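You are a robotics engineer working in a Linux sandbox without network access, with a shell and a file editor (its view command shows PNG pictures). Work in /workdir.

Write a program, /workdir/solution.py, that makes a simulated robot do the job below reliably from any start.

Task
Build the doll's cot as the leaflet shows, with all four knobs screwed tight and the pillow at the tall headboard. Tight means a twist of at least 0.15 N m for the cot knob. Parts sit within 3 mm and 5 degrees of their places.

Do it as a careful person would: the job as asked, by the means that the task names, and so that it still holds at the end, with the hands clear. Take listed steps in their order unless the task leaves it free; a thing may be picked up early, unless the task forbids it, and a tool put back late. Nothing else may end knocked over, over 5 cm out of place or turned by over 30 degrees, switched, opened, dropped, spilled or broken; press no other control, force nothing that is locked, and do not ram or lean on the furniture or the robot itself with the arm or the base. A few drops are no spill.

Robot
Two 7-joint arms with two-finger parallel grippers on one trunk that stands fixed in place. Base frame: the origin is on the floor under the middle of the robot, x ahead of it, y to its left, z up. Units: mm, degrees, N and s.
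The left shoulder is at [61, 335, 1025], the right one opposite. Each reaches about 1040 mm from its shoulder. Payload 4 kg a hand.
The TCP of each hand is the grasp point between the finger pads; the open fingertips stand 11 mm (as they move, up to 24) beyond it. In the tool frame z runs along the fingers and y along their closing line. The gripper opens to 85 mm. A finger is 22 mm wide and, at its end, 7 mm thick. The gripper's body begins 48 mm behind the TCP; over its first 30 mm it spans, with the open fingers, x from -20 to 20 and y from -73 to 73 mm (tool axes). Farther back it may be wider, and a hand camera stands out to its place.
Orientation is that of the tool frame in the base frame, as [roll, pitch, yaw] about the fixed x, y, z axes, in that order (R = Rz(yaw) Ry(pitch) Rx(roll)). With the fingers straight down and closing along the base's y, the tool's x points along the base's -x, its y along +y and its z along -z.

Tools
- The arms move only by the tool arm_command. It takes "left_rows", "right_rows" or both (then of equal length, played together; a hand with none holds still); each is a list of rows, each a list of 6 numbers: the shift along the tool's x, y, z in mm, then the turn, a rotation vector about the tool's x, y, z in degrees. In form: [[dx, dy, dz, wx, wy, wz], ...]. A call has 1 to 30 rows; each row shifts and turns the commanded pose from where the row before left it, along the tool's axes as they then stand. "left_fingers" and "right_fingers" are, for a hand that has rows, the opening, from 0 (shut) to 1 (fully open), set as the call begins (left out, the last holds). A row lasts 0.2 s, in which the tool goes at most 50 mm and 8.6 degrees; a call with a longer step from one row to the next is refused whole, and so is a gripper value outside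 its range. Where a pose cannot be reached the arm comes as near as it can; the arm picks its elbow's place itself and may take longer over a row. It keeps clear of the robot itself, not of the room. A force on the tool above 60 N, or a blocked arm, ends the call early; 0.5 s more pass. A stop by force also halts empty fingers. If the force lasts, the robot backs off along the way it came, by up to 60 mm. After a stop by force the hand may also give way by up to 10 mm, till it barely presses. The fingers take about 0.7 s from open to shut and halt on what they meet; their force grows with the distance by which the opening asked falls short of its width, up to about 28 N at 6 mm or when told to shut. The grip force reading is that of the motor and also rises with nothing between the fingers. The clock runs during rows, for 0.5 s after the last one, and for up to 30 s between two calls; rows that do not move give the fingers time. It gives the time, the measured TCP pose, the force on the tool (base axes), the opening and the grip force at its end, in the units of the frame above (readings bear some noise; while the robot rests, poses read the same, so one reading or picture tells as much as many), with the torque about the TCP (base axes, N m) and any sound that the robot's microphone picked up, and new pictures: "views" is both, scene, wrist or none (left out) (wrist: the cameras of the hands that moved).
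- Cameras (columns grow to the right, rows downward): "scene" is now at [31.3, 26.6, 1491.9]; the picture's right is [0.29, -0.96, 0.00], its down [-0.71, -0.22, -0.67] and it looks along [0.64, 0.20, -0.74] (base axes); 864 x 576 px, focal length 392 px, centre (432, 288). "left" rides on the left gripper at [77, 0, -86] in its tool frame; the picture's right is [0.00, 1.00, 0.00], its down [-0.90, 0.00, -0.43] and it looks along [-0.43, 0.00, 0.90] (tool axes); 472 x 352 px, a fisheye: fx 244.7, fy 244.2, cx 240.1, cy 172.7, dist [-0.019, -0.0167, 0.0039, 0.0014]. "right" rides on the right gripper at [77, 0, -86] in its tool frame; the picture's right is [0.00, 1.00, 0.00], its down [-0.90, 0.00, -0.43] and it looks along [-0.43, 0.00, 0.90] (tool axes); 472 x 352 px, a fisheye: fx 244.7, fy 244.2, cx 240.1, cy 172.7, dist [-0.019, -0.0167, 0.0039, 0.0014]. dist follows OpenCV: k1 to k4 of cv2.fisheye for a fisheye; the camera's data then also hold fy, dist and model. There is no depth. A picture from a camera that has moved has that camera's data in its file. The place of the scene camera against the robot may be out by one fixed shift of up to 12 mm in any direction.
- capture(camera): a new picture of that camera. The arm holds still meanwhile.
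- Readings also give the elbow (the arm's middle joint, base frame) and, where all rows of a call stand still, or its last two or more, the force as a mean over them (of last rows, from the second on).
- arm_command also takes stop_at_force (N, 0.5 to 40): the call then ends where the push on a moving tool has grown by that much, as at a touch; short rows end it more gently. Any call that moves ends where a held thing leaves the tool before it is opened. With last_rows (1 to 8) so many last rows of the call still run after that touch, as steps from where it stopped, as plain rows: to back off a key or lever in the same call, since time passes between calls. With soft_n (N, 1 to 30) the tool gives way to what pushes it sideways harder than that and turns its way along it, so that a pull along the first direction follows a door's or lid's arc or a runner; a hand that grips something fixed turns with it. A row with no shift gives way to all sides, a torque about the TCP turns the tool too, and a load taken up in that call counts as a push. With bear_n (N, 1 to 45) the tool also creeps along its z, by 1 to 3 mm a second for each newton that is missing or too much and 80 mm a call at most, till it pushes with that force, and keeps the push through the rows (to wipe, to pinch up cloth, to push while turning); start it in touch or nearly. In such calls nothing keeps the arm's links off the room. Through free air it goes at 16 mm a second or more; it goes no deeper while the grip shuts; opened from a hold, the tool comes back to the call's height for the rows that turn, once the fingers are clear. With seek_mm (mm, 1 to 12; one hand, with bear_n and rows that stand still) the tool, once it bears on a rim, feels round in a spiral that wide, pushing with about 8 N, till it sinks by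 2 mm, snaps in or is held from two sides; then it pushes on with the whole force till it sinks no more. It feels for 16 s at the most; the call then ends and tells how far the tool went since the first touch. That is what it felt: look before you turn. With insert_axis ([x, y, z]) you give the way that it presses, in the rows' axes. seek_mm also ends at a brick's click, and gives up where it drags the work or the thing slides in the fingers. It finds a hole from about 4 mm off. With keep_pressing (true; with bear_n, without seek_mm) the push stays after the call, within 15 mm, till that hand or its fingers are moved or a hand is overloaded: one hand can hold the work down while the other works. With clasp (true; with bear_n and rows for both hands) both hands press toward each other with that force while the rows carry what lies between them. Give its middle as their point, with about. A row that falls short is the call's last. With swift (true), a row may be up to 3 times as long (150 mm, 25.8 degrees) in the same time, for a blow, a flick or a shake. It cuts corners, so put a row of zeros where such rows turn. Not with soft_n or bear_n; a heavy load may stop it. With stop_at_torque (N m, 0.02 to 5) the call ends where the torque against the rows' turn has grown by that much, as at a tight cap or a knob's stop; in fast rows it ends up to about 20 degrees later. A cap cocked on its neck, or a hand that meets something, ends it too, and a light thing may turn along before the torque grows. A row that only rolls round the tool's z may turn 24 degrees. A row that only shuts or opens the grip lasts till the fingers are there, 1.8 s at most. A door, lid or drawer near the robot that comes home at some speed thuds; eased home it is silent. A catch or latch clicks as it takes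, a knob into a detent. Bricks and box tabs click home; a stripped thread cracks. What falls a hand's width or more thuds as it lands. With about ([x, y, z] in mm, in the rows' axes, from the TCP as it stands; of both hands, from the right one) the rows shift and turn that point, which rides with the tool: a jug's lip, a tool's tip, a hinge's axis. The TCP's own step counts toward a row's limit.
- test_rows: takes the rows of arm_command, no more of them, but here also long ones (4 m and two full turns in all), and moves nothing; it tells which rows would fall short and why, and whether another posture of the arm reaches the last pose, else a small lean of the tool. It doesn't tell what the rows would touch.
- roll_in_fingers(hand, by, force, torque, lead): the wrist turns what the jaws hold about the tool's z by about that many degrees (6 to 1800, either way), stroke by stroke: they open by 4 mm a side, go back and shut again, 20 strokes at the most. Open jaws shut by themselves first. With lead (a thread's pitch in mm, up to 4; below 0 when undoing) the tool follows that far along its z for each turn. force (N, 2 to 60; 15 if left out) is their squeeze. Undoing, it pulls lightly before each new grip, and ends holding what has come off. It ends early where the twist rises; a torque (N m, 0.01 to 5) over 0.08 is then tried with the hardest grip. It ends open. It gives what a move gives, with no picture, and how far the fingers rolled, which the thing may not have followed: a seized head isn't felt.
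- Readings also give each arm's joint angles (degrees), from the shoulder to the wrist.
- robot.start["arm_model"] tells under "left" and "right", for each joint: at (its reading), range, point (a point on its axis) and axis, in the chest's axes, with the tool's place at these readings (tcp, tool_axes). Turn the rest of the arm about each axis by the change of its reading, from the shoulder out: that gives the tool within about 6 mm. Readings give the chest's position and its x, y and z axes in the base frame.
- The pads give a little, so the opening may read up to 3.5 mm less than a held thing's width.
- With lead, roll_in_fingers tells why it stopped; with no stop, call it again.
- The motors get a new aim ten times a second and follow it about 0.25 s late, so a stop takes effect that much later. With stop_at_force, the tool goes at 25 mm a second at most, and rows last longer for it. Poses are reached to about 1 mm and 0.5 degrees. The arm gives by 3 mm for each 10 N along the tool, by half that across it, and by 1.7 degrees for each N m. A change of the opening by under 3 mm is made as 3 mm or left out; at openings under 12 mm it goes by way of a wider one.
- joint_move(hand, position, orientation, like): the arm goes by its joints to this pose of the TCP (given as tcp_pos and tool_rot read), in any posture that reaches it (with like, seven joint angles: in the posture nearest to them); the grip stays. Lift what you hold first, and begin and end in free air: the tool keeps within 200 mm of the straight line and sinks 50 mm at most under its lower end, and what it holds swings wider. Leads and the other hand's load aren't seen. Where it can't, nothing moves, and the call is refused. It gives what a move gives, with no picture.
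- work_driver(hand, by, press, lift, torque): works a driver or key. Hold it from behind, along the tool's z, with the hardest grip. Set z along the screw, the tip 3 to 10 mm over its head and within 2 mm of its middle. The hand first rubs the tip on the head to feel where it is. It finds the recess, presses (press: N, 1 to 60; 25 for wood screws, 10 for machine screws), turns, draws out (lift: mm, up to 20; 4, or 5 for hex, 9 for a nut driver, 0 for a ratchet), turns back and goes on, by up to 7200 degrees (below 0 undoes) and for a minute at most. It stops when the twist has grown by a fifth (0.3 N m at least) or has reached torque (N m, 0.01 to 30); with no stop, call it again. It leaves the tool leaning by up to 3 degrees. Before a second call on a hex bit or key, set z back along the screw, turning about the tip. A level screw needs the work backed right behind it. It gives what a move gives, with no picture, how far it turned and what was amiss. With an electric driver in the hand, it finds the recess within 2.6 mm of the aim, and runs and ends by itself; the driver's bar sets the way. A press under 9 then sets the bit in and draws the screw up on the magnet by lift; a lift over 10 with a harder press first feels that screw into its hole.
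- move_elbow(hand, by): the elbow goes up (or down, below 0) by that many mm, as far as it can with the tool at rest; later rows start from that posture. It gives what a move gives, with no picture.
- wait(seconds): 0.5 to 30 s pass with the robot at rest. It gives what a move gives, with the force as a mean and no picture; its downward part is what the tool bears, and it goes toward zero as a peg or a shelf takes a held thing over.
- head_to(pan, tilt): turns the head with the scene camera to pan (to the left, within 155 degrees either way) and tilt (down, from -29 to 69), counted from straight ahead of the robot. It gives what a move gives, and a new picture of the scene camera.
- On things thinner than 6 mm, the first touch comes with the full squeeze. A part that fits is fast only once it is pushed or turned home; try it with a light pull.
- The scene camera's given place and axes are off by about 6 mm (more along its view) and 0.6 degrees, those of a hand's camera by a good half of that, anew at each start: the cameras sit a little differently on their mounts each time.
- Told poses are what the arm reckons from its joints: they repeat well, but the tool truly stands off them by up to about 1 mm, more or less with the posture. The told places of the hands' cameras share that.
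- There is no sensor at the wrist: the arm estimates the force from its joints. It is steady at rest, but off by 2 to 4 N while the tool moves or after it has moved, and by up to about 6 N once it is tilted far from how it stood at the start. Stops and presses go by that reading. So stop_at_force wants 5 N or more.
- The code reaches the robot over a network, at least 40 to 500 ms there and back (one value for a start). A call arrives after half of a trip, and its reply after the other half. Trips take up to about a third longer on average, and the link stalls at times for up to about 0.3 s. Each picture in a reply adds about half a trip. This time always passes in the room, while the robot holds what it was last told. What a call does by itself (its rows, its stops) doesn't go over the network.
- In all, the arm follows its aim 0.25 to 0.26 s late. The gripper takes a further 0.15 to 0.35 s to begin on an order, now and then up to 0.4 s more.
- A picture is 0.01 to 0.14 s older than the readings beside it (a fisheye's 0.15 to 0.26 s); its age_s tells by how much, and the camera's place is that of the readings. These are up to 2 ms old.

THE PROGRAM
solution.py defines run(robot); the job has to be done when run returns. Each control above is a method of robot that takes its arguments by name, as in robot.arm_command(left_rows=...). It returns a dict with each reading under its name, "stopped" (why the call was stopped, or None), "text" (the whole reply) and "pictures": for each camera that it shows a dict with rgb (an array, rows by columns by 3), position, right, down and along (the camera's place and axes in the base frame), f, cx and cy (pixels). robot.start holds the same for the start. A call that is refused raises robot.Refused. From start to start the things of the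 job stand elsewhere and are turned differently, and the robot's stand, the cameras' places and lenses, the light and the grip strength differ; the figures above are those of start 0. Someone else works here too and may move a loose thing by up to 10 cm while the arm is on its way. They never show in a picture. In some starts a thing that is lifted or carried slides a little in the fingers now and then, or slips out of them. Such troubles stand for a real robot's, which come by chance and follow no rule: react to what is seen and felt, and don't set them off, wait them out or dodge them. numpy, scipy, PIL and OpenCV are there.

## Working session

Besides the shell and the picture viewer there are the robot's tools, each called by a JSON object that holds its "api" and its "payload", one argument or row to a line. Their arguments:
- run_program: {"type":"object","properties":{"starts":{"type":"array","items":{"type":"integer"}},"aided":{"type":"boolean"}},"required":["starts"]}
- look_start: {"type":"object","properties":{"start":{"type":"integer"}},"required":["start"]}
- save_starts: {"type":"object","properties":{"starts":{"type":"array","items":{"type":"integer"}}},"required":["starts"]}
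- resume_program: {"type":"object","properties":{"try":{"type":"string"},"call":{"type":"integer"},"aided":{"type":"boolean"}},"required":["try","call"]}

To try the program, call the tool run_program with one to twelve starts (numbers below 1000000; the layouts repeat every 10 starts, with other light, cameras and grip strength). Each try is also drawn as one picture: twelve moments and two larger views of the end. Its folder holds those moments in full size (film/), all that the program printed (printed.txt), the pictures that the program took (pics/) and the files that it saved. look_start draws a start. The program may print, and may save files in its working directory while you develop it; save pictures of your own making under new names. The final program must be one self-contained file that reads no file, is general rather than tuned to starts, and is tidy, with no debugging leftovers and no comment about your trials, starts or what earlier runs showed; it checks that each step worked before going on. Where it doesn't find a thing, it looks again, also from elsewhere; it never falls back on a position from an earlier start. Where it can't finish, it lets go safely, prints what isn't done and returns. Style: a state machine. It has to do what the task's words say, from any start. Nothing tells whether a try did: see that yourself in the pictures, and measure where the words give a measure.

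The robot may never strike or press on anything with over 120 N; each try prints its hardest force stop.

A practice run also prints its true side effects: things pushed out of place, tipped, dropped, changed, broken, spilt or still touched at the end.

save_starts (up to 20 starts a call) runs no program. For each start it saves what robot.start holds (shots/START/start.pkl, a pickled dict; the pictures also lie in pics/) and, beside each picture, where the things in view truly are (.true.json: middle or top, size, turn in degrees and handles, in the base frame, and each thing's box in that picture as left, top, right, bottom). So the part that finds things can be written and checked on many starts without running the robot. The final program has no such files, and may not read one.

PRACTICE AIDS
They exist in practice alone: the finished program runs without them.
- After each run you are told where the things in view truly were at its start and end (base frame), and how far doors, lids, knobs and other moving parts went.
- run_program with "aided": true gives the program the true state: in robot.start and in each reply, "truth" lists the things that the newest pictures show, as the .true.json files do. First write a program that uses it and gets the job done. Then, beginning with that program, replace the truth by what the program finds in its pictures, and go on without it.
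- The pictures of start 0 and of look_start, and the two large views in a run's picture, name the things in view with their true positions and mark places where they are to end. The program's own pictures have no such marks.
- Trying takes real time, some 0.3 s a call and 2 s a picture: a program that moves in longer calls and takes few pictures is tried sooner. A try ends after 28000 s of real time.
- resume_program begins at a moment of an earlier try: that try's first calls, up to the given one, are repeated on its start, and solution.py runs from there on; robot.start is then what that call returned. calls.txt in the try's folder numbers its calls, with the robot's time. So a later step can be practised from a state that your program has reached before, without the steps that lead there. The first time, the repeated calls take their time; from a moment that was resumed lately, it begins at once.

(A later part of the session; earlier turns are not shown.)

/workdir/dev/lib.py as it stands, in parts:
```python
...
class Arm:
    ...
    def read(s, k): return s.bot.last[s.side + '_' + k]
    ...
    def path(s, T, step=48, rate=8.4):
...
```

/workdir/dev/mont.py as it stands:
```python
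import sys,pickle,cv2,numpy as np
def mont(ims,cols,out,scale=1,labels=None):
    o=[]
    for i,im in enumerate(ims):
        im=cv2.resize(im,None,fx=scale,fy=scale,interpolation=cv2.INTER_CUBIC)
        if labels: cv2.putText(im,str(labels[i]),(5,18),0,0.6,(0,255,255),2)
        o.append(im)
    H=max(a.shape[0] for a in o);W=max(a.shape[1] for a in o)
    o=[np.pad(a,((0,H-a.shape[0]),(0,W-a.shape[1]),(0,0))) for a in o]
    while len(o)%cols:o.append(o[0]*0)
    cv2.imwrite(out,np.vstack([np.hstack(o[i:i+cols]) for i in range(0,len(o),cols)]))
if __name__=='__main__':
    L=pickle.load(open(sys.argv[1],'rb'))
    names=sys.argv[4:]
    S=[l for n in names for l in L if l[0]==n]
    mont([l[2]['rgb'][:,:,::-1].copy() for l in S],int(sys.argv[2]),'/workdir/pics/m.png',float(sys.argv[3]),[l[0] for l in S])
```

View /workdir/pics/m.png

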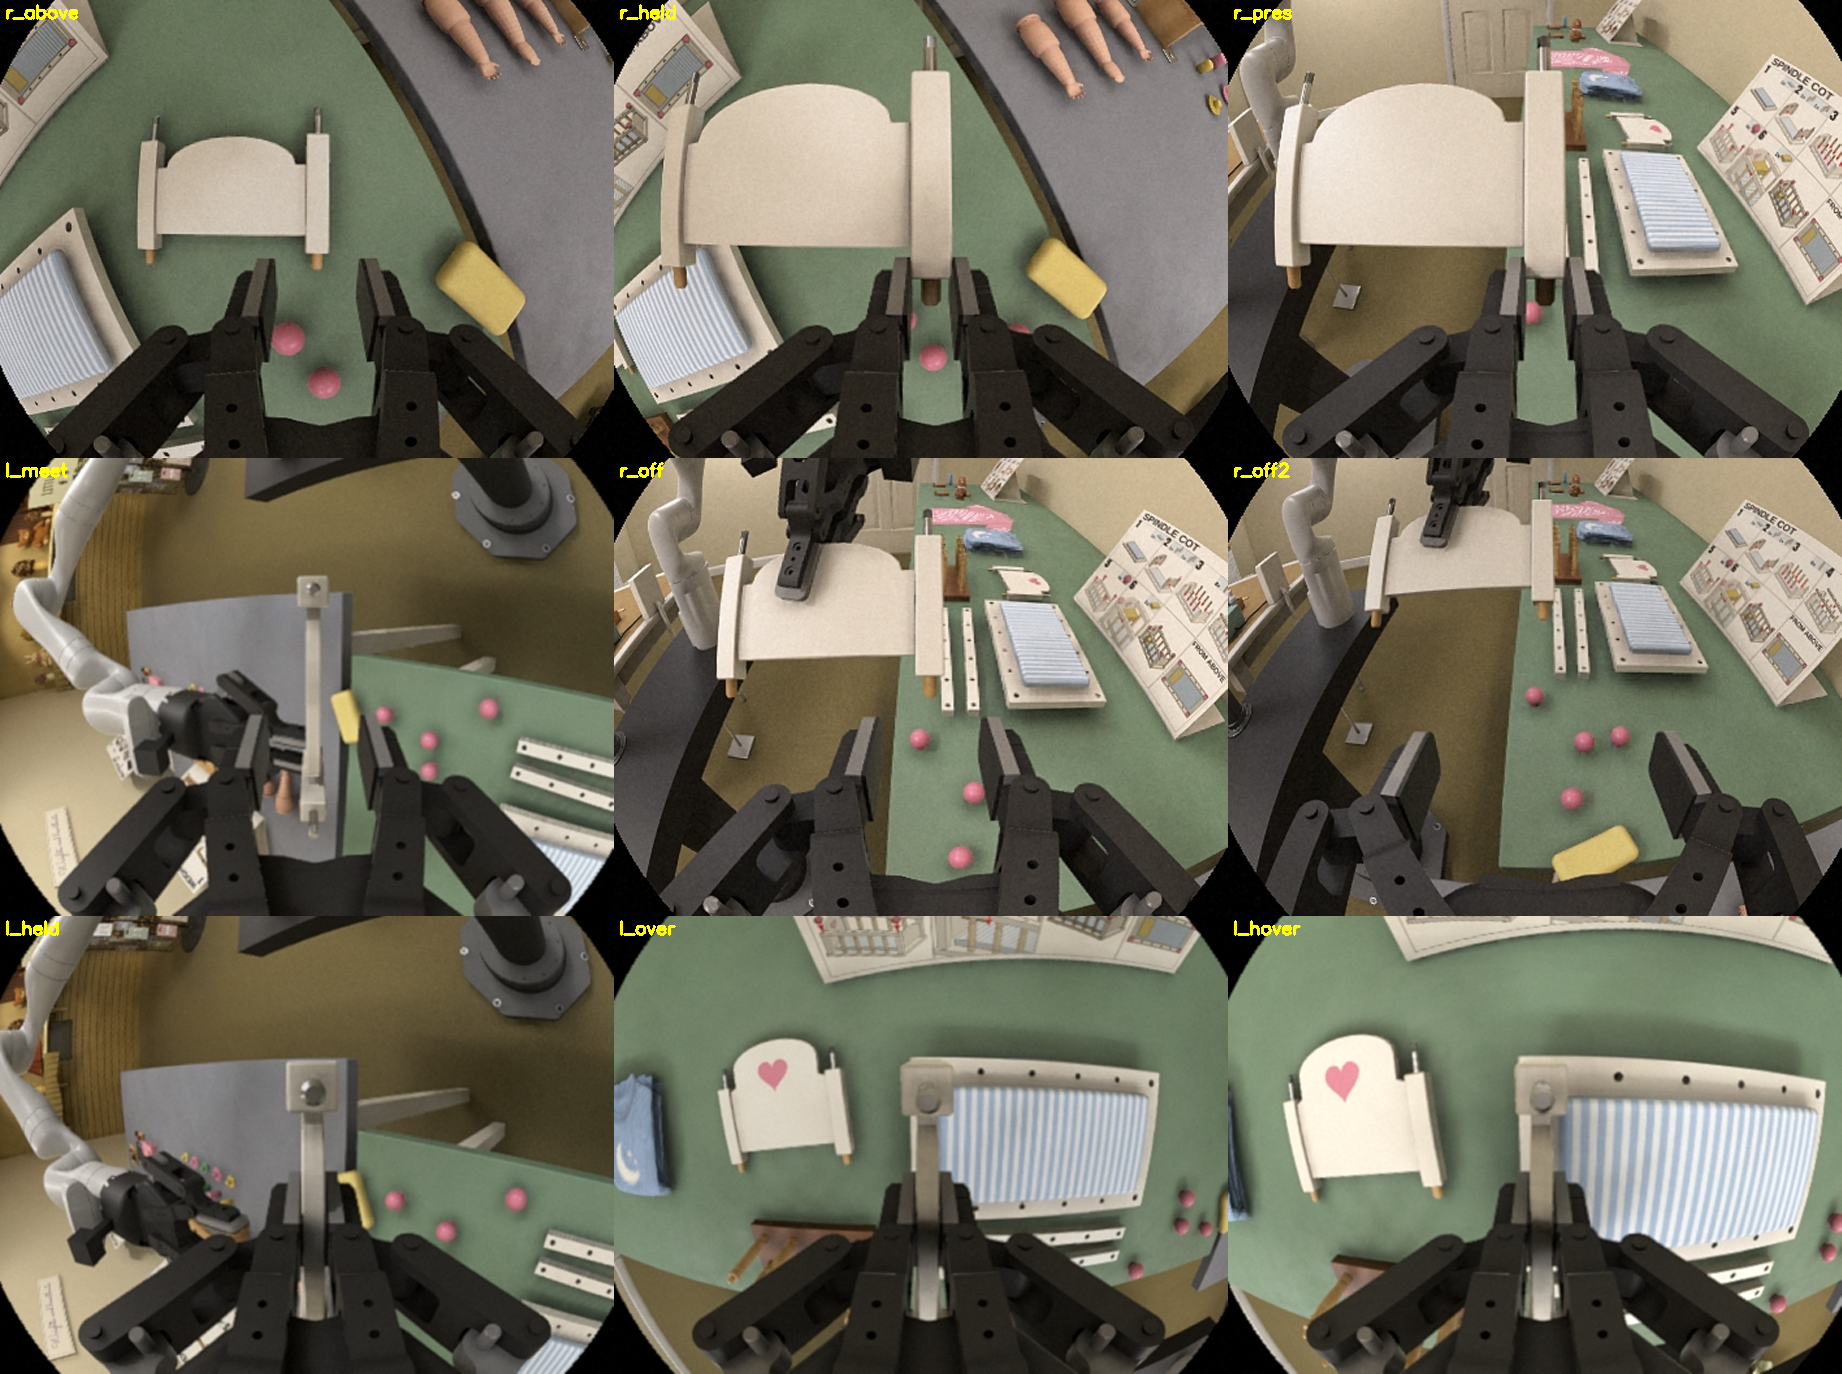

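```bash
cd /workdir; cat runs/008_start1/printed.txt | cut -c1-230 | tail -22; python - <<'E'
import pickle,numpy as np,json,glob
np.set_printoptions(precision=2,suppress=True,linewidth=170)
s=pickle.load(open('shots/0/start.pkl','rb'))
m=s['arm_model']
for side in ('left','right'):
    print(side,{k:(v if k!='joints' else None) for k,v in m[side].items()} if isinstance(m[side],dict) else type(m[side]))
    for j in m[side].get('joints',[]): print('  ',j)
for k in range(20):
    s=pickle.load(open(f'shots/{k}/start.pkl','rb'))
    o=[]
    for c in ('scene','left','right'):
        rgb=s['pictures'][c]['rgb'].astype(float)+1
        import cv2
        rgb=cv2.blur(rgb,(5,5))
        g=(rgb[...,1]>1.04*np.maximum(rgb[...,0],rgb[...,2]))&(rgb[...,1]>60)
        md=np.median(rgb[g],0) if g.sum()>50 else np.ones(3)
        o+= [g.mean(),np.log(md[0]/md[1]),np.log(md[2]/md[1]),md[1]]
    print(k,np.array(o),s['chest position'],round(s['pictures']['left']['f'],1))
E
```

```text
   truth cot footboard [817.0, 363.0, 821.0] -110.0 1
[[776. 249.   0.]]
[8 72.1] l drag p[748.9 367.3 844.6] F[0.4 0.6 1.7] T[0.02, 0.48, -0.31] op 8.4 g 23.1  
   truth cot base [773.0, 247.0, 764.0] -72.0 0
   truth cot footboard [735.0, 363.0, 820.0] -72.0 0
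[[776. 249.   0.]]
[10 75.7] l drag p[791.5 369.  845.5] F[2.5 1.9 1.9] T[-0.22, 0.45, 0.28] op 8.4 g 22.3  
   truth cot base [777.0, 247.0, 764.0] -89.0 0
   truth cot footboard [777.0, 369.0, 822.0] -89.0 1
[[776. 249.   0.]]
[12 80.2] l drag p[663.  368.7 847. ] F[ 5.1 -0.1  4.1] T[0.11, 0.23, 0.17] op 8.4 g 23.0  
   truth cot base [655.0, 246.0, 765.0] -89.0 1
   truth cot footboard [650.0, 368.0, 822.0] -89.0 2
[[646. 249.   0.]]
[14 83.7] r jm p[700.1 -99.8 900.3] F[-1.1  0.  -0.8] T[0.0, -0.03, -0.08] op 85.2 g 0.1  
[ 0.1 -0.2 -0.3 -0.2  0.2  0. ] [24.3, 60.4, 17.3, 34.3, -14.8, 86.3, -14.6] [397.1, -184.0, 1230.8]
    {'t': 83.7}
[15 88.4] r jm p[ 499.9 -200.7  900.3] F[ 0.1 -0.1  0. ] T[0.09, 0.02, 0.08] op 85.2 g 0.1  
[-0.7 -0.1 -0.3  0.   0.2 -0. ] [0.4, 31.2, -23.7, 96.2, 14.4, 55.5, 60.8] [275.9, -335.0, 1385.8]
    {'t': 88.4}
    {'t': 89.8, 'right hand out of reach, approached as far as the arm can': 'row 1'}
[6.0, 30.0, -15.1, 96.4, 8.9, 54.8, 65.7] [269.1, -314.0, 1390.2]
left {'at': [8.19, 14.5, 31.11, 93.73, -7.71, 74.05, -155.8], 'range': [[-175.0, 175.0], [-126.0, 126.0], [-175.0, 175.0], [2.0, 145.0], [-175.0, 175.0], [-117.0, 117.0], [-175.0, 175.0]], 'point': [[60.0, 330.0, -128.4], [60.8, 335.3, 0.0], [113.8, 334.1, 203.7], [168.3, 320.8, 406.5], [353.3, 397.2, 348.0], [446.1, 438.9, 318.7], [445.9, 438.7, 151.2]], 'axis': [[0.0, 0.0, -1.0], [0.1424, 0.9898, 0.0], [0.2478, -0.0356, 0.9682], [-0.3732, 0.9187, 0.1293], [0.876, 0.3949, -0.2769], [-0.4108, 0.9117, 0.0004], [-0.0021, -0.0005, -1.0]], 'slides': [False, False, False, False, False, False, False], 'tcp': [445.5, 438.6, 9.2], 'tool_axes': [[-1.0, -0.001, 0.0021], [-0.001, 1.0, -0.0005], [-0.0021, -0.0005, -1.0]]}
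right {'at': [43.6, 16.95, 0.06, 77.27, -0.04, 85.75, 136.39], 'range': [[-175.0, 175.0], [-126.0, 126.0], [-175.0, 175.0], [2.0, 145.0], [-175.0, 175.0], [-117.0, 117.0], [-175.0, 175.0]], 'point': [[60.0, -330.0, -128.4], [63.7, -333.9, 0.0], [112.5, -296.2, 201.2], [152.5, -249.3, 402.5], [298.8, -101.5, 387.2], [375.3, -28.6, 379.4], [375.2, -28.4, 211.9]], 'axis': [[0.0, 0.0, 1.0], [-0.6896, 0.7242, 0.0], [-0.2111, -0.201, -0.9566], [-0.6889, 0.7248, -0.0003], [-0.7229, -0.687, 0.0735], [-0.6889, 0.7249, 0.0004], [-0.0001, -0.0007, 1.0]], 'slides': [False, False, False, False, False, False, False], 'tcp': [375.2, -28.3, 69.9], 'tool_axes': [[-1.0, 0.0012, -0.0001], [0.0012, 1.0, 0.0007], [0.0001, 0.0007, -1.0]]}
0 [  0.1   -0.1   -0.21 156.6    0.25  -0.12  -0.17 167.56   0.16  -0.11  -0.18 176.16] [-0.1, 0.2, 1024.8] 244.7
1 [  0.08  -0.14  -0.24 135.44   0.23  -0.13  -0.22 137.24   0.14  -0.1   -0.21 143.64] [0.0, 0.0, 1024.7] 244.7
2 [  0.13  -0.18  -0.14 142.84   0.32  -0.14  -0.2  184.92   0.07  -0.14  -0.15 188.6 ] [0.0, 0.2, 1024.9] 244.7
3 [  0.12  -0.17  -0.2  157.32   0.26  -0.14  -0.21 171.72   0.05  -0.14  -0.19 135.48] [0.1, 0.0, 1024.9] 244.7
4 [  0.09  -0.17  -0.19 130.24   0.2   -0.09  -0.22 160.08   0.16  -0.15  -0.17 165.52] [-0.2, 0.1, 1024.9] 244.7
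5 [  0.12  -0.13  -0.22 159.8    0.22  -0.09  -0.22 176.96   0.06  -0.18  -0.19 170.64] [0.1, -0.2, 1024.9] 244.7
6 [  0.07  -0.05  -0.25 145.4    0.22  -0.1   -0.2  168.96   0.2   -0.09  -0.21 172.16] [-0.1, -0.1, 1024.8] 244.7
7 [  0.1   -0.12  -0.23 159.52   0.2   -0.12  -0.19 202.76   0.16  -0.13  -0.2  179.64] [0.0, -0.1, 1024.8] 244.7
8 [  0.1   -0.1   -0.25 144.4    0.24  -0.1   -0.25 168.24   0.18  -0.17  -0.22 156.94] [0.0, 0.1, 1024.7] 244.7
9 [  0.08  -0.12  -0.3  132.84   0.24  -0.12  -0.23 150.     0.17  -0.16  -0.19 152.28] [0.0, -0.1, 1024.8] 244.7
10 [  0.12  -0.08  -0.3  129.     0.19  -0.07  -0.27 170.96   0.04  -0.05  -0.28 126.44] [-0.1, -0.0, 1024.8] 244.7
11 [  0.09  -0.08  -0.28 179.4    0.26  -0.08  -0.24 205.68   0.13  -0.1   -0.25 230.16] [-0.1, -0.0, 1024.8] 244.7
12 [  0.09  -0.13  -0.21 155.52   0.26  -0.1   -0.22 168.8    0.16  -0.11  -0.2  179.2 ] [0.2, -0.1, 1024.9] 244.7
13 [  0.11  -0.11  -0.24 141.72   0.26  -0.12  -0.18 142.8    0.16  -0.13  -0.18 165.52] [0.1, -0.1, 1024.8] 244.7
14 [  0.12  -0.15  -0.2  161.44   0.28  -0.13  -0.18 187.08   0.15  -0.08  -0.21 151.32] [0.1, 0.1, 1024.9] 244.7
15 [  0.11  -0.08  -0.23 159.4    0.27  -0.13  -0.19 173.28   0.15  -0.1   -0.21 163.68] [0.1, 0.0, 1024.8] 244.7
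16 [  0.09  -0.13  -0.25 146.44   0.24  -0.11  -0.19 138.48   0.06  -0.14  -0.22 158.36] [-0.1, 0.0, 1024.9] 244.7
17 [  0.1   -0.12  -0.24 121.8    0.25  -0.14  -0.21 140.6    0.16  -0.11  -0.25 155.24] [-0.1, 0.1, 1024.8] 244.7
18 [  0.13  -0.16  -0.2  163.16   0.31  -0.1   -0.22 234.12   0.06  -0.12  -0.2  175.48] [0.1, 0.0, 1024.8] 244.7
19 [  0.1   -0.06  -0.25 165.4    0.21  -0.06  -0.21 172.2    0.14  -0.07  -0.25 162.2 ] [0.1, -0.1, 1024.8] 244.7
```

```bash
mkdir -p /workdir/src && cd /workdir && cat > src/00_geometry.py <<'E'
"""Builds the doll's spindle cot: boards, spindles, rails, knobs and pillow, in the leaflet's order.

Units are mm, degrees, N and N m. Poses are 4 x 4 matrices in the robot's base frame.
"""
from collections import Counter
from functools import cached_property

import cv2
import numpy as np
from scipy.optimize import least_squares
from scipy.spatial.transform import Rotation


class Trouble(Exception):
    """A step has not worked; the state machine lets go, looks again and repeats it."""


# ---------------------------------------------------------------- poses

UP = np.array([0.0, 0.0, 1.0])


def norm(v):
    return np.linalg.norm(v, axis=-1)


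def unit(v):
    v = np.asarray(v, float)
    return v / (norm(v)[..., None] + 1e-12)


def sin(a):
    return np.sin(np.radians(a))


def cos(a):
    return np.cos(np.radians(a))


def wrap(a, period=360.0):
    return (a + period / 2) % period - period / 2


def heading(v):
    return np.degrees(np.arctan2(v[1], v[0]))


def angle(a, b):
    return np.degrees(np.arctan2(norm(np.cross(a, b)), np.dot(a, b)))


def frame(p=(0, 0, 0), R=np.eye(3)):
    T = np.eye(4)
    T[:3, :3], T[:3, 3] = R, p
    return T


def shift(x=0.0, y=0.0, z=0.0):
    return frame((x, y, z))


def turn(x=0.0, y=0.0, z=0.0):
    return frame(R=Rotation.from_rotvec([x, y, z], degrees=True).as_matrix())


def twist(v):
    return shift(*v[:3]) @ turn(*v[3:])


def untwist(T):
    return np.r_[T[:3, 3], Rotation.from_matrix(T[:3, :3]).as_rotvec(degrees=True)]


def inv(T):
    return frame(-T[:3, :3].T @ T[:3, 3], T[:3, :3].T)


def at(T):
    return T[:3, 3].copy()


def yaw_of(T):
    return heading(T[:3, 0])


def place(T, points):
    return np.asarray(points, float) @ T[:3, :3].T + T[:3, 3]


def flat(x, y, z, yaw=0.0):
    return shift(x, y, z) @ turn(z=yaw)


def down(p, yaw=0.0):
    """The tool upright at p, with its camera's side toward yaw."""
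    return flat(*p, yaw) @ turn(x=180)


def aimed(p, z, x):
    z = unit(z)
    y = unit(np.cross(z, x))
    return frame(p, np.c_[np.cross(y, z), y, z])


def apart(A, B):
    """How far two poses or points lie apart, seen from above."""
    a, b = (at(T) if np.ndim(T) == 2 else np.asarray(T) for T in (A, B))
    return norm(a[:2] - b[:2])
E
cat > src/10_parts.py <<'E'


# ---------------------------------------------------------------- the kit's parts

POST_X, ROW_Y = 122.0, 66.0            # the base's corner holes, from its middle
SPINDLE_X = (-72.0, -24.0, 24.0, 72.0)
PLATE_TOP = 31.5                       # over the table
MATTRESS_TOP = 16.5                    # this and the next three: over the plate
POST_TOP = 85.0
STUD_TOP = 109.0
RAIL_TOP = 100.0
DOWEL = 11.0
SPINDLE, PIN = 103.0, 9.0
BALL, BALL_UP = 12.0, 15.0             # a knob's radius, and its middle over its foot
PILLOW_X = -82.0
ALONG_ROW = (-POST_X,) + SPINDLE_X + (POST_X,)


def along(a, b, pitch):
    a, b = np.asarray(a, float), np.asarray(b, float)
    n = max(1, round(norm(b - a) / pitch))
    return a + (np.arange(n)[:, None] + 0.5) / n * (b - a)


def edge(a, b, face, other, pitch):
    """Rows of a point on the edge, its direction and the normals of the two faces that meet there."""
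    return [[*p, *unit(np.subtract(b, a)), *face, *other] for p in along(a, b, pitch)]


def wall(line, low, high, pitch=6.0):
    """The upper and lower edges of a wall along a line that runs anticlockwise."""
    rows = []
    for a, b in zip(line, line[1:]):
        out = unit([b[1] - a[1], a[0] - b[0], 0])
        rows += edge([*a, low], [*b, low], out, -UP, pitch) + edge([*a, high], [*b, high], out, UP, pitch)
    return rows


def oblong(x, y, cx=0.0, cy=0.0):
    return np.array([[-x, -y], [x, -y], [x, y], [-x, y], [-x, -y]]) + [cx, cy]


class Part:
    """A kind of part: its colour, its plan, its edges and holes, and how high its frame lies over the table."""

    def __init__(self, name, colour, plan, height, edges=(), holes=(), period=180):
        self.name, self.colour, self.plan, self.height, self.period = name, colour, plan, height, period
        self.edges = np.array(edges, float).reshape(-1, 12)
        self.holes = np.array(holes, float).reshape(-1, 3)

    def outline(self, eye):
        """Points of the outline as seen from eye, with its direction and its outward normal there."""
        p, way, face, other = np.split(self.edges, 4, axis=1)
        sight = unit(eye - p)
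        rim = ((face * sight).sum(1) > 0) != ((other * sight).sum(1) > 0)
        out = unit(np.cross(way, sight))
        out *= np.sign((out * (face + other)).sum(1))[:, None]
        return p[rim], way[rim], out[rim]


class Ball(Part):
    def outline(self, eye):
        F = aimed((0, 0, 0), eye, (1, 0.3, 0.2))
        a = np.arange(0, 360, 15.0)
        out, way = place(F, np.c_[cos(a), sin(a), 0 * a]), place(F, np.c_[-sin(a), cos(a), 0 * a])
        return out * BALL / np.sqrt(1 - (BALL / norm(eye)) ** 2), way / 2, out


class Board(Part):
    """Its frame: x across, y up the posts from their feet, z out of the face that is to look inward."""

    def __init__(self, name, end, shoulder, spring, top):
        a = np.arange(0, 181, 12.0)
        crown = np.r_[[[50, shoulder]], np.c_[50 * cos(a), spring + (top - spring) * sin(a)], [[-50, shoulder]]]
        crown = crown[np.r_[True, norm(np.diff(crown, axis=0)) > 0.1]]
        edges = wall(crown, -4, 4) + wall([[-56, 12], [56, 12]], -4, 4)
        plan = [np.r_[crown, [[-58, shoulder], [-58, 12], [58, 12], [58, shoulder]]]]
        for x in (-ROW_Y, ROW_Y):
            plan.append(oblong(8, POST_TOP / 2, x, POST_TOP / 2))
            post = wall(plan[-1], -8, 8, 4.0)
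            for side in (-1, 1):
                corner = [x + 8 * side, POST_TOP]
                post += edge([*corner, -8], [*corner, 8], [side, 0, 0], [0, 1, 0], 4.0)
            hidden = [abs(e[0]) < 59 and 10 < e[1] < shoulder + 2 or abs(e[0] - x) < 4 for e in post]
            edges += [e for e, h in zip(post, hidden) if not h]
        super().__init__(name, "white", plan, 8.0, edges, period=360)
        self.end, self.top = end, top
        self.seat = aimed((end * POST_X, 0, 0), (-end, 0, 0), (0, -end, 0))


# The base's frame lies on its plate, with x toward the footboard.
BASE = Part("base", "white", [oblong(134, 78)], PLATE_TOP, wall(oblong(134, 78), -14, 0, 8.0),
            [(x, y, 0) for y in (-ROW_Y, ROW_Y) for x in ALONG_ROW])
RAIL = Part("rail", "white", [oblong(131, 8)], 7.5, wall(oblong(131, 8), -7.5, 7.5),
            [(x, 0, 7.5) for x in ALONG_ROW])
FOOTBOARD = Board("footboard", 1, 63.0, 63.0, 85.5)
HEADBOARD = Board("headboard", -1, 80.0, 103.0, 126.0)
RACK = Part("rack", "brown", [oblong(78, 36)], 16.0, wall(oblong(78, 36), -16, 0))
RACK_HOLES = [(x, y, 0) for x in (-60, -20, 20, 60) for y in (-20, 20)]
PILLOW = Part("pillow", "yellow", [oblong(43, 22)], 11.0,
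              [e for e in wall(oblong(42, 21), -6, 6, 4.0) if abs(e[0]) < 33 or abs(e[1]) < 12])
KNOB = Ball("knob", "pink", [BALL * np.c_[cos(np.arange(0, 360, 20)), sin(np.arange(0, 360, 20))]], BALL_UP, period=1)
E
cat > src/20_vision.py <<'E'


# ---------------------------------------------------------------- seeing

# For each colour: weights on red, green and blue (each over the table's) and the least step that is an edge.
TINTS = {"white": ((0.55, -1, 0.45), 0.07), "pink": ((1, -1, 0), 0.2),
         "yellow": ((1, 0, -1), 0.2), "brown": ((1, -1, 0), 0.1), "wood": ((1, 0, -1), 0.15)}
CELL = 2.0


class View:
    """One picture, with the camera's place put right by the given correction."""

    def __init__(self, picture, correction):
        self.rgb = np.asarray(picture["rgb"])
        u, _, vt = np.linalg.svd(np.array([picture["right"], picture["down"], picture["along"]], float).T)
        self.told = frame(picture["position"], u @ vt)
        self.focal = np.array([picture["f"], picture.get("fy", picture["f"])], float)
        self.centre = np.array([picture["cx"], picture["cy"]], float)
        self.dist = picture.get("dist")
        self.correct(correction)

    def correct(self, correction):
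        self.pose = self.told @ twist(correction)
        self.eye = at(self.pose)

    def bulge(self, t):
        return 1 + sum(k * t ** (2 * i + 2) for i, k in enumerate(self.dist))

    def project(self, points):
        q = (np.asarray(points, float) - self.eye) @ self.pose[:3, :3]
        if self.dist is None:
            return q[..., :2] / np.maximum(q[..., 2:], 1e-3) * self.focal + self.centre
        r = norm(q[..., :2]) + 1e-9
        t = np.minimum(np.arctan2(r, q[..., 2]), 1.5)
        return q[..., :2] * (t * self.bulge(t) / r)[..., None] * self.focal + self.centre

    def ray(self, pixels):
        m = (np.asarray(pixels, float) - self.centre) / self.focal
        r = norm(m)[..., None] + 1e-9
        t = np.arctan(r) if self.dist is None else r
        for _ in range(0 if self.dist is None else 8):
            t = r / self.bulge(t)
        return np.concatenate([m * np.sin(t) / r, np.cos(t)], -1) @ self.pose[:3, :3].T

    def hit(self, pixels, z):
        ray = self.ray(pixels)
        return self.eye + ray * (z - self.eye[2]) / ray[..., 2:]

    def sample(self, image, points):
        uv = self.project(points).astype(np.float32)
        grid = uv.reshape(-1, uv.shape[-2], 2)
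        return cv2.remap(image.astype(np.float32), grid, None, cv2.INTER_LINEAR).reshape(uv.shape[:-1])

    @cached_property
    def levels(self):
        """Each channel over that of the green table, which takes out the light and the colour cast."""
        soft = cv2.blur(self.rgb.astype(np.float32), (5, 5))
        red, green, blue = np.moveaxis(soft, 2, 0)
        table = (green > 1.02 * red) & (green > 1.1 * blue) & (green > 70) & (green < 250)
        if table.sum() < 300:
            raise Trouble("the table is not in view")
        return (self.rgb + np.float32(1)) / np.median(soft[table], axis=0)

    @cached_property
    def masks(self):
        red, green, blue = np.moveaxis(np.log(cv2.GaussianBlur(self.levels, (0, 0), 0.8)), 2, 0)
        a, b = red - green, blue - green
        dark = (np.maximum(red, green) < -0.8).astype(np.uint8)
        dark = cv2.morphologyEx(dark, cv2.MORPH_OPEN, np.ones((7, 7), np.uint8))
        return {"clear": cv2.dilate(dark, np.ones((7, 7), np.uint8)) == 0,
                "table": np.hypot(a, b) < 0.09,
                "white": (a + b > 0.15) & (b > 0) & (a < 0.33) & (green > -0.25),
                "blue": (b - a > 0.12) & (b > 0.15) & (green > -0.1),
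                "pink": (a > 0.36) & (b > 0.08),
                "yellow": (a - b > 0.22) & (a < 0.32) & (green > -0.05),
                "brown": (a > 0.2) & (a - b > 0.3) & (green < 0.05)}

    @cached_property
    def spots(self):
        """The middles of small dark holes in bright faces."""
        grey = self.levels.mean(2)
        face = cv2.morphologyEx(grey, cv2.MORPH_CLOSE, cv2.getStructuringElement(cv2.MORPH_ELLIPSE, (21, 21)))
        depth = 1 - grey / face
        count, labels, boxes, _ = cv2.connectedComponentsWithStats(((depth > 0.33) & (face > 0.85)).astype(np.uint8))
        found = [(-99.0, -99.0)]
        for i in range(1, count):
            x, y, w, h, area = boxes[i]
            if area < 4 or max(w, h) > 19 or area < 0.5 * w * h or min(x, y) < 1:
                continue
            box = np.s_[y - 1:y + h + 1, x - 1:x + w + 1]
            weight = cv2.dilate((labels[box] == i).astype(np.uint8), np.ones((3, 3), np.uint8))
            m = cv2.moments(weight * np.clip(depth[box] - 0.1, 0, 0.35))
            found.append((x - 1 + m["m10"] / m["m00"], y - 1 + m["m01"] / m["m00"]))
        return np.array(found)

    def holes(self, points, reach):
        """For holes expected at these points: which are seen within reach, and at what pixels."""
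        gaps = norm(self.project(points)[:, None] - self.spots)
        return gaps.min(1) < reach * self.focal[0] / norm(points - self.eye), self.spots[gaps.argmin(1)]

    def steps(self, colour, points, ways, outs, reach):
        """How far along outs the colour ends (NaN where it does not), and which points can be seen at all."""
        weights, least = TINTS[colour]
        pixel = np.median(norm(points - self.eye)) / self.focal[0]
        s = np.arange(-np.ceil(2 * reach / pixel) - 5, np.ceil(2 * reach / pixel) + 6) * pixel / 2
        lines = points[:, None] + outs[:, None] * s[:, None]
        tint = self.levels @ np.float32(weights)
        profile = np.mean([self.sample(tint, lines + k * ways[:, None]) for k in (-1.5, 0, 1.5)], axis=0)
        clear = self.sample(self.masks["clear"], lines)[:, 4:-4] > 0.99
        total = np.cumsum(np.pad(profile, ((0, 0), (1, 0))), axis=1)
        drop = ((total[:, 4:-5] - total[:, :-9]) - (total[:, 9:] - total[:, 5:-4])) / 4
        s = s[4:-4]
        best = (drop * clear * (1 - 0.4 * (s / s[-1]) ** 2))[:, 1:-1].argmax(1) + 1
        rows = np.arange(len(points))
        before, peak, after = (drop[rows, best + k] for k in (-1, 0, 1))
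        bend = np.minimum(before - 2 * peak + after, -1e-6)
        offset = s[best] + np.clip((before - after) / (2 * bend), -1, 1) * pixel / 2
        return np.where((peak > least) & clear[rows, best], offset, np.nan), clear[:, len(s) // 2]

    def plan(self, image, low, high, z):
        """The image as seen from straight above, on the level z: rows run along x, columns along y."""
        x, y = np.meshgrid(np.arange(low[0], high[0], CELL), np.arange(low[1], high[1], CELL), indexing="ij")
        return self.sample(image, np.stack([x, y, 0 * x + z], -1))

    def search(self, part, low, high, z, count=1):
        """The best matches of the part's plan with its middle between low and high, as (score, pose)."""
        half = int(max(norm(p).max() for p in part.plan) / CELL) + 8
        low, high = np.subtract(low, half * CELL), np.add(high, (half + 1) * CELL)
        plan = self.plan(np.where(self.masks[part.colour], 1.0, -1.0) * self.masks["clear"], low, high, z)
        yaws = np.arange(0, part.period, 3.0 if part is RAIL else 6.0)
        scores = []
        for yaw in yaws:
            inside = drawn(part, yaw, half)
            gap = cv2.distanceTransform(1 - inside, cv2.DIST_L2, 3) * CELL
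            ring = (gap > 5) & (gap < 13)
            scores.append(cv2.matchTemplate(plan, np.float32(inside / inside.sum() - ring / ring.sum()) / 2, cv2.TM_CCORR))
        best, which = np.max(scores, axis=0), np.argmax(scores, axis=0)
        found = []
        for _ in range(count):
            i, j = np.unravel_index(best.argmax(), best.shape)
            yaw = yaws[which[i, j]]
            found.append((best[i, j], flat(*(low + CELL * (np.array([i, j]) + half)), z, yaw)))
            taken = cv2.dilate(drawn(part, yaw, half), np.ones((7, 7), np.uint8))
            wide = np.pad(best, half)
            wide[i:i + 2 * half + 1, j:j + 2 * half + 1][taken > 0] = -1
            best = wide[half:-half, half:-half]
        return found


def drawn(part, yaw, half):
    image = np.zeros((2 * half + 1, 2 * half + 1), np.uint8)
    for polygon in part.plan:
        cells = polygon @ turn(z=yaw)[:2, :2].T / CELL + half
        cv2.fillPoly(image, [np.int32(cells[:, ::-1] * 16)], 1, shift=4)
    return image


def fit(views, part, pose, free=(0, 1, 5), holes=None, reaches=(8, 5, 3, 2, 2)):
    """Moves the pose, along the free ones of its own six ways, till the part's outline and holes meet the pictures.

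    Gives the pose and the share of the outline in view that lies on an edge.
    """
    holes = part.holes if holes is None else np.reshape(holes, (-1, 3))
    free, support = list(free), 0.0
    for reach in reaches:
        rows, edges, visible = [], [], 0
        for view in views:
            R, eye = pose[:3, :3], place(inv(pose), view.eye)
            p, way, out = part.outline(eye)
            gap, clear = view.steps(part.colour, place(pose, p), way @ R.T, out @ R.T, reach)
            seen = ~np.isnan(gap)
            visible += clear.sum()
            pixel = norm(p - eye) / view.focal[0]
            rows.append(np.c_[p, out, gap, 0.3 + 0.4 * pixel][seen])
            edges += [True] * seen.sum()
            if len(holes):
                seen, spots = view.holes(place(pose, holes), reach)
                for hole, ray in zip(holes[seen], view.ray(spots[seen]) @ R):
                    across = aimed(hole, ray, (1, 0.3, 0.2))[:3, :2].T
                    rows.append([[*hole, *a, a @ (eye - hole), 0.25] for a in across])
                    edges += [False] * 2
        rows = np.vstack(rows)
        if len(rows) < 8:
            return pose, 0.0
        p, out, gap, noise = rows[:, :3], rows[:, 3:6], rows[:, 6], rows[:, 7]
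        A = np.c_[out, np.radians(np.cross(p, out))][:, free]
        step = np.zeros(6)
        for spread in (reach, reach / 2, 1, 1):
            miss = (gap - A @ step[free]) / noise
            weight = 1 / noise ** 2 / (1 + (miss / max(spread, 1)) ** 2)
            step[free] = np.linalg.solve(A.T * weight @ A + 0.01 * np.eye(len(free)), A.T * weight @ gap)
        pose = pose @ twist(step)
        support = (np.abs(gap - A @ step[free]) < 0.5 + 2 * noise)[edges].sum() / max(visible, 12)
    return pose, support
E
cat > dev/v.py <<'E'
import pickle,glob,sys,json
import numpy as np
np.set_printoptions(precision=2,suppress=True,linewidth=170)
for f in sorted(glob.glob('/workdir/src/*.py')): exec(compile(open(f).read(),f,'exec'))
sys.path.insert(0,'/workdir/dev')
from mont import mont
def overlay(view,items,S=2):
    im=cv2.resize(np.ascontiguousarray(view.rgb[:,:,::-1]),None,fx=S,fy=S,interpolation=cv2.INTER_CUBIC)
    for part,T in items:
        p,w,o=part.outline(place(inv(T),view.eye))
        for pts,c in ((p,(0,0,255)),(part.holes,(0,255,255))):
            if len(pts):
                for u in view.project(place(T,pts)):
                    x,y=np.int32(np.round((u+.5)*S-.5))
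                    if 0<=x<im.shape[1] and 0<=y<im.shape[0]: cv2.circle(im,(int(x),int(y)),1,c,-1)
    return im
def classes(view):
    m=view.masks; im=np.full(view.rgb.shape,90,np.uint8)
    for k,c in dict(table=(0,140,0),white=(255,255,255),blue=(255,150,100),pink=(180,80,255),yellow=(0,255,255),brown=(20,70,140)).items(): im[m[k]]=c
    im[~m['clear']]//=4
    return im
E
cat > dev/t7.py <<'E'
exec(open('/workdir/dev/v.py').read())
import time
ims=[]
for k in (1,10,11,18):
    s=pickle.load(open(f'shots/{k}/start.pkl','rb'))
    for c in ('left','right'):
        v=View(s['pictures'][c],np.zeros(6)); ims+=[v.rgb[:,:,::-1].copy(),classes(v)]
mont(ims,4,'pics/m.png',1)
for k in range(20):
    s=pickle.load(open(f'shots/{k}/start.pkl','rb'))
    v=View(s['pictures']['scene'],np.zeros(6))
    o=[]
    t=time.time()
    for part,n in ((BASE,1),(RAIL,2),(HEADBOARD,1),(FOOTBOARD,1),(RACK,1),(PILLOW,1),(KNOB,4)):
        for sc,T in v.search(part,(500,-200),(920,650),740+part.height,n):
            T,sup=fit([v],part,T); o.append(f"{part.name[:2]} {T[0,3]:.0f},{T[1,3]:.0f}@{yaw_of(T):.0f} {sc:.2f}/{sup:.2f}")
    if k<4: print(k,'%.1fs'%(time.time()-t),' | '.join(o))
    else: break
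E
python dev/t7.py
```

```text
0 0.8s ba 771,260@83 0.96/0.56 | ra 531,240@103 0.90/0.78 | ra 605,235@96 0.88/0.77 | he 660,539@-82 0.78/0.52 | fo 757,557@102 0.62/0.58 | ra 577,507@87 0.81/0.61 | pi 620,-84@27 0.44/1.00 | kn 570,58@-0 0.91/1.00 | kn 535,-1@-0 0.90/1.00 | kn 517,77@-0 0.89/1.00 | kn 656,59@0 0.69/1.21
1 0.7s ba 743,251@90 0.64/0.64 | ra 579,248@89 0.65/0.97 | ra 623,253@87 0.64/0.97 | he 729,530@-85 0.68/0.90 | fo 555,191@-89 0.67/0.37 | ra 605,516@90 0.69/0.84 | pi 595,-167@24 0.79/0.95 | kn 585,-90@0 0.97/1.00 | kn 540,67@0 0.95/1.00 | kn 605,-11@0 0.95/1.00 | kn 653,-3@-0 0.94/1.00
2 0.8s ba 731,253@86 0.89/1.00 | ra 562,205@82 0.90/0.96 | ra 619,246@90 0.78/1.00 | he 711,538@-84 0.89/0.64 | fo 848,-44@-57 0.91/0.92 | ra 601,505@89 0.80/0.70 | pi 648,-157@103 0.90/1.00 | kn 632,-49@0 0.94/1.00 | kn 578,-1@-0 0.93/1.00 | kn 654,69@0 0.93/1.00 | kn 715,-5@-0 0.91/1.00
3 0.8s ba 772,242@3 0.76/0.82 | ra 537,231@98 0.86/0.99 | ra 601,261@94 0.76/0.97 | he 752,545@-84 0.86/0.64 | fo 758,-18@-62 0.92/0.91 | ra 591,512@90 0.80/0.74 | pi 584,-109@172 0.96/1.00 | kn 613,81@0 0.95/1.00 | kn 562,39@-0 0.95/1.00 | kn 680,118@-0 0.92/1.00 | kn 662,74@-0 0.91/1.00
```

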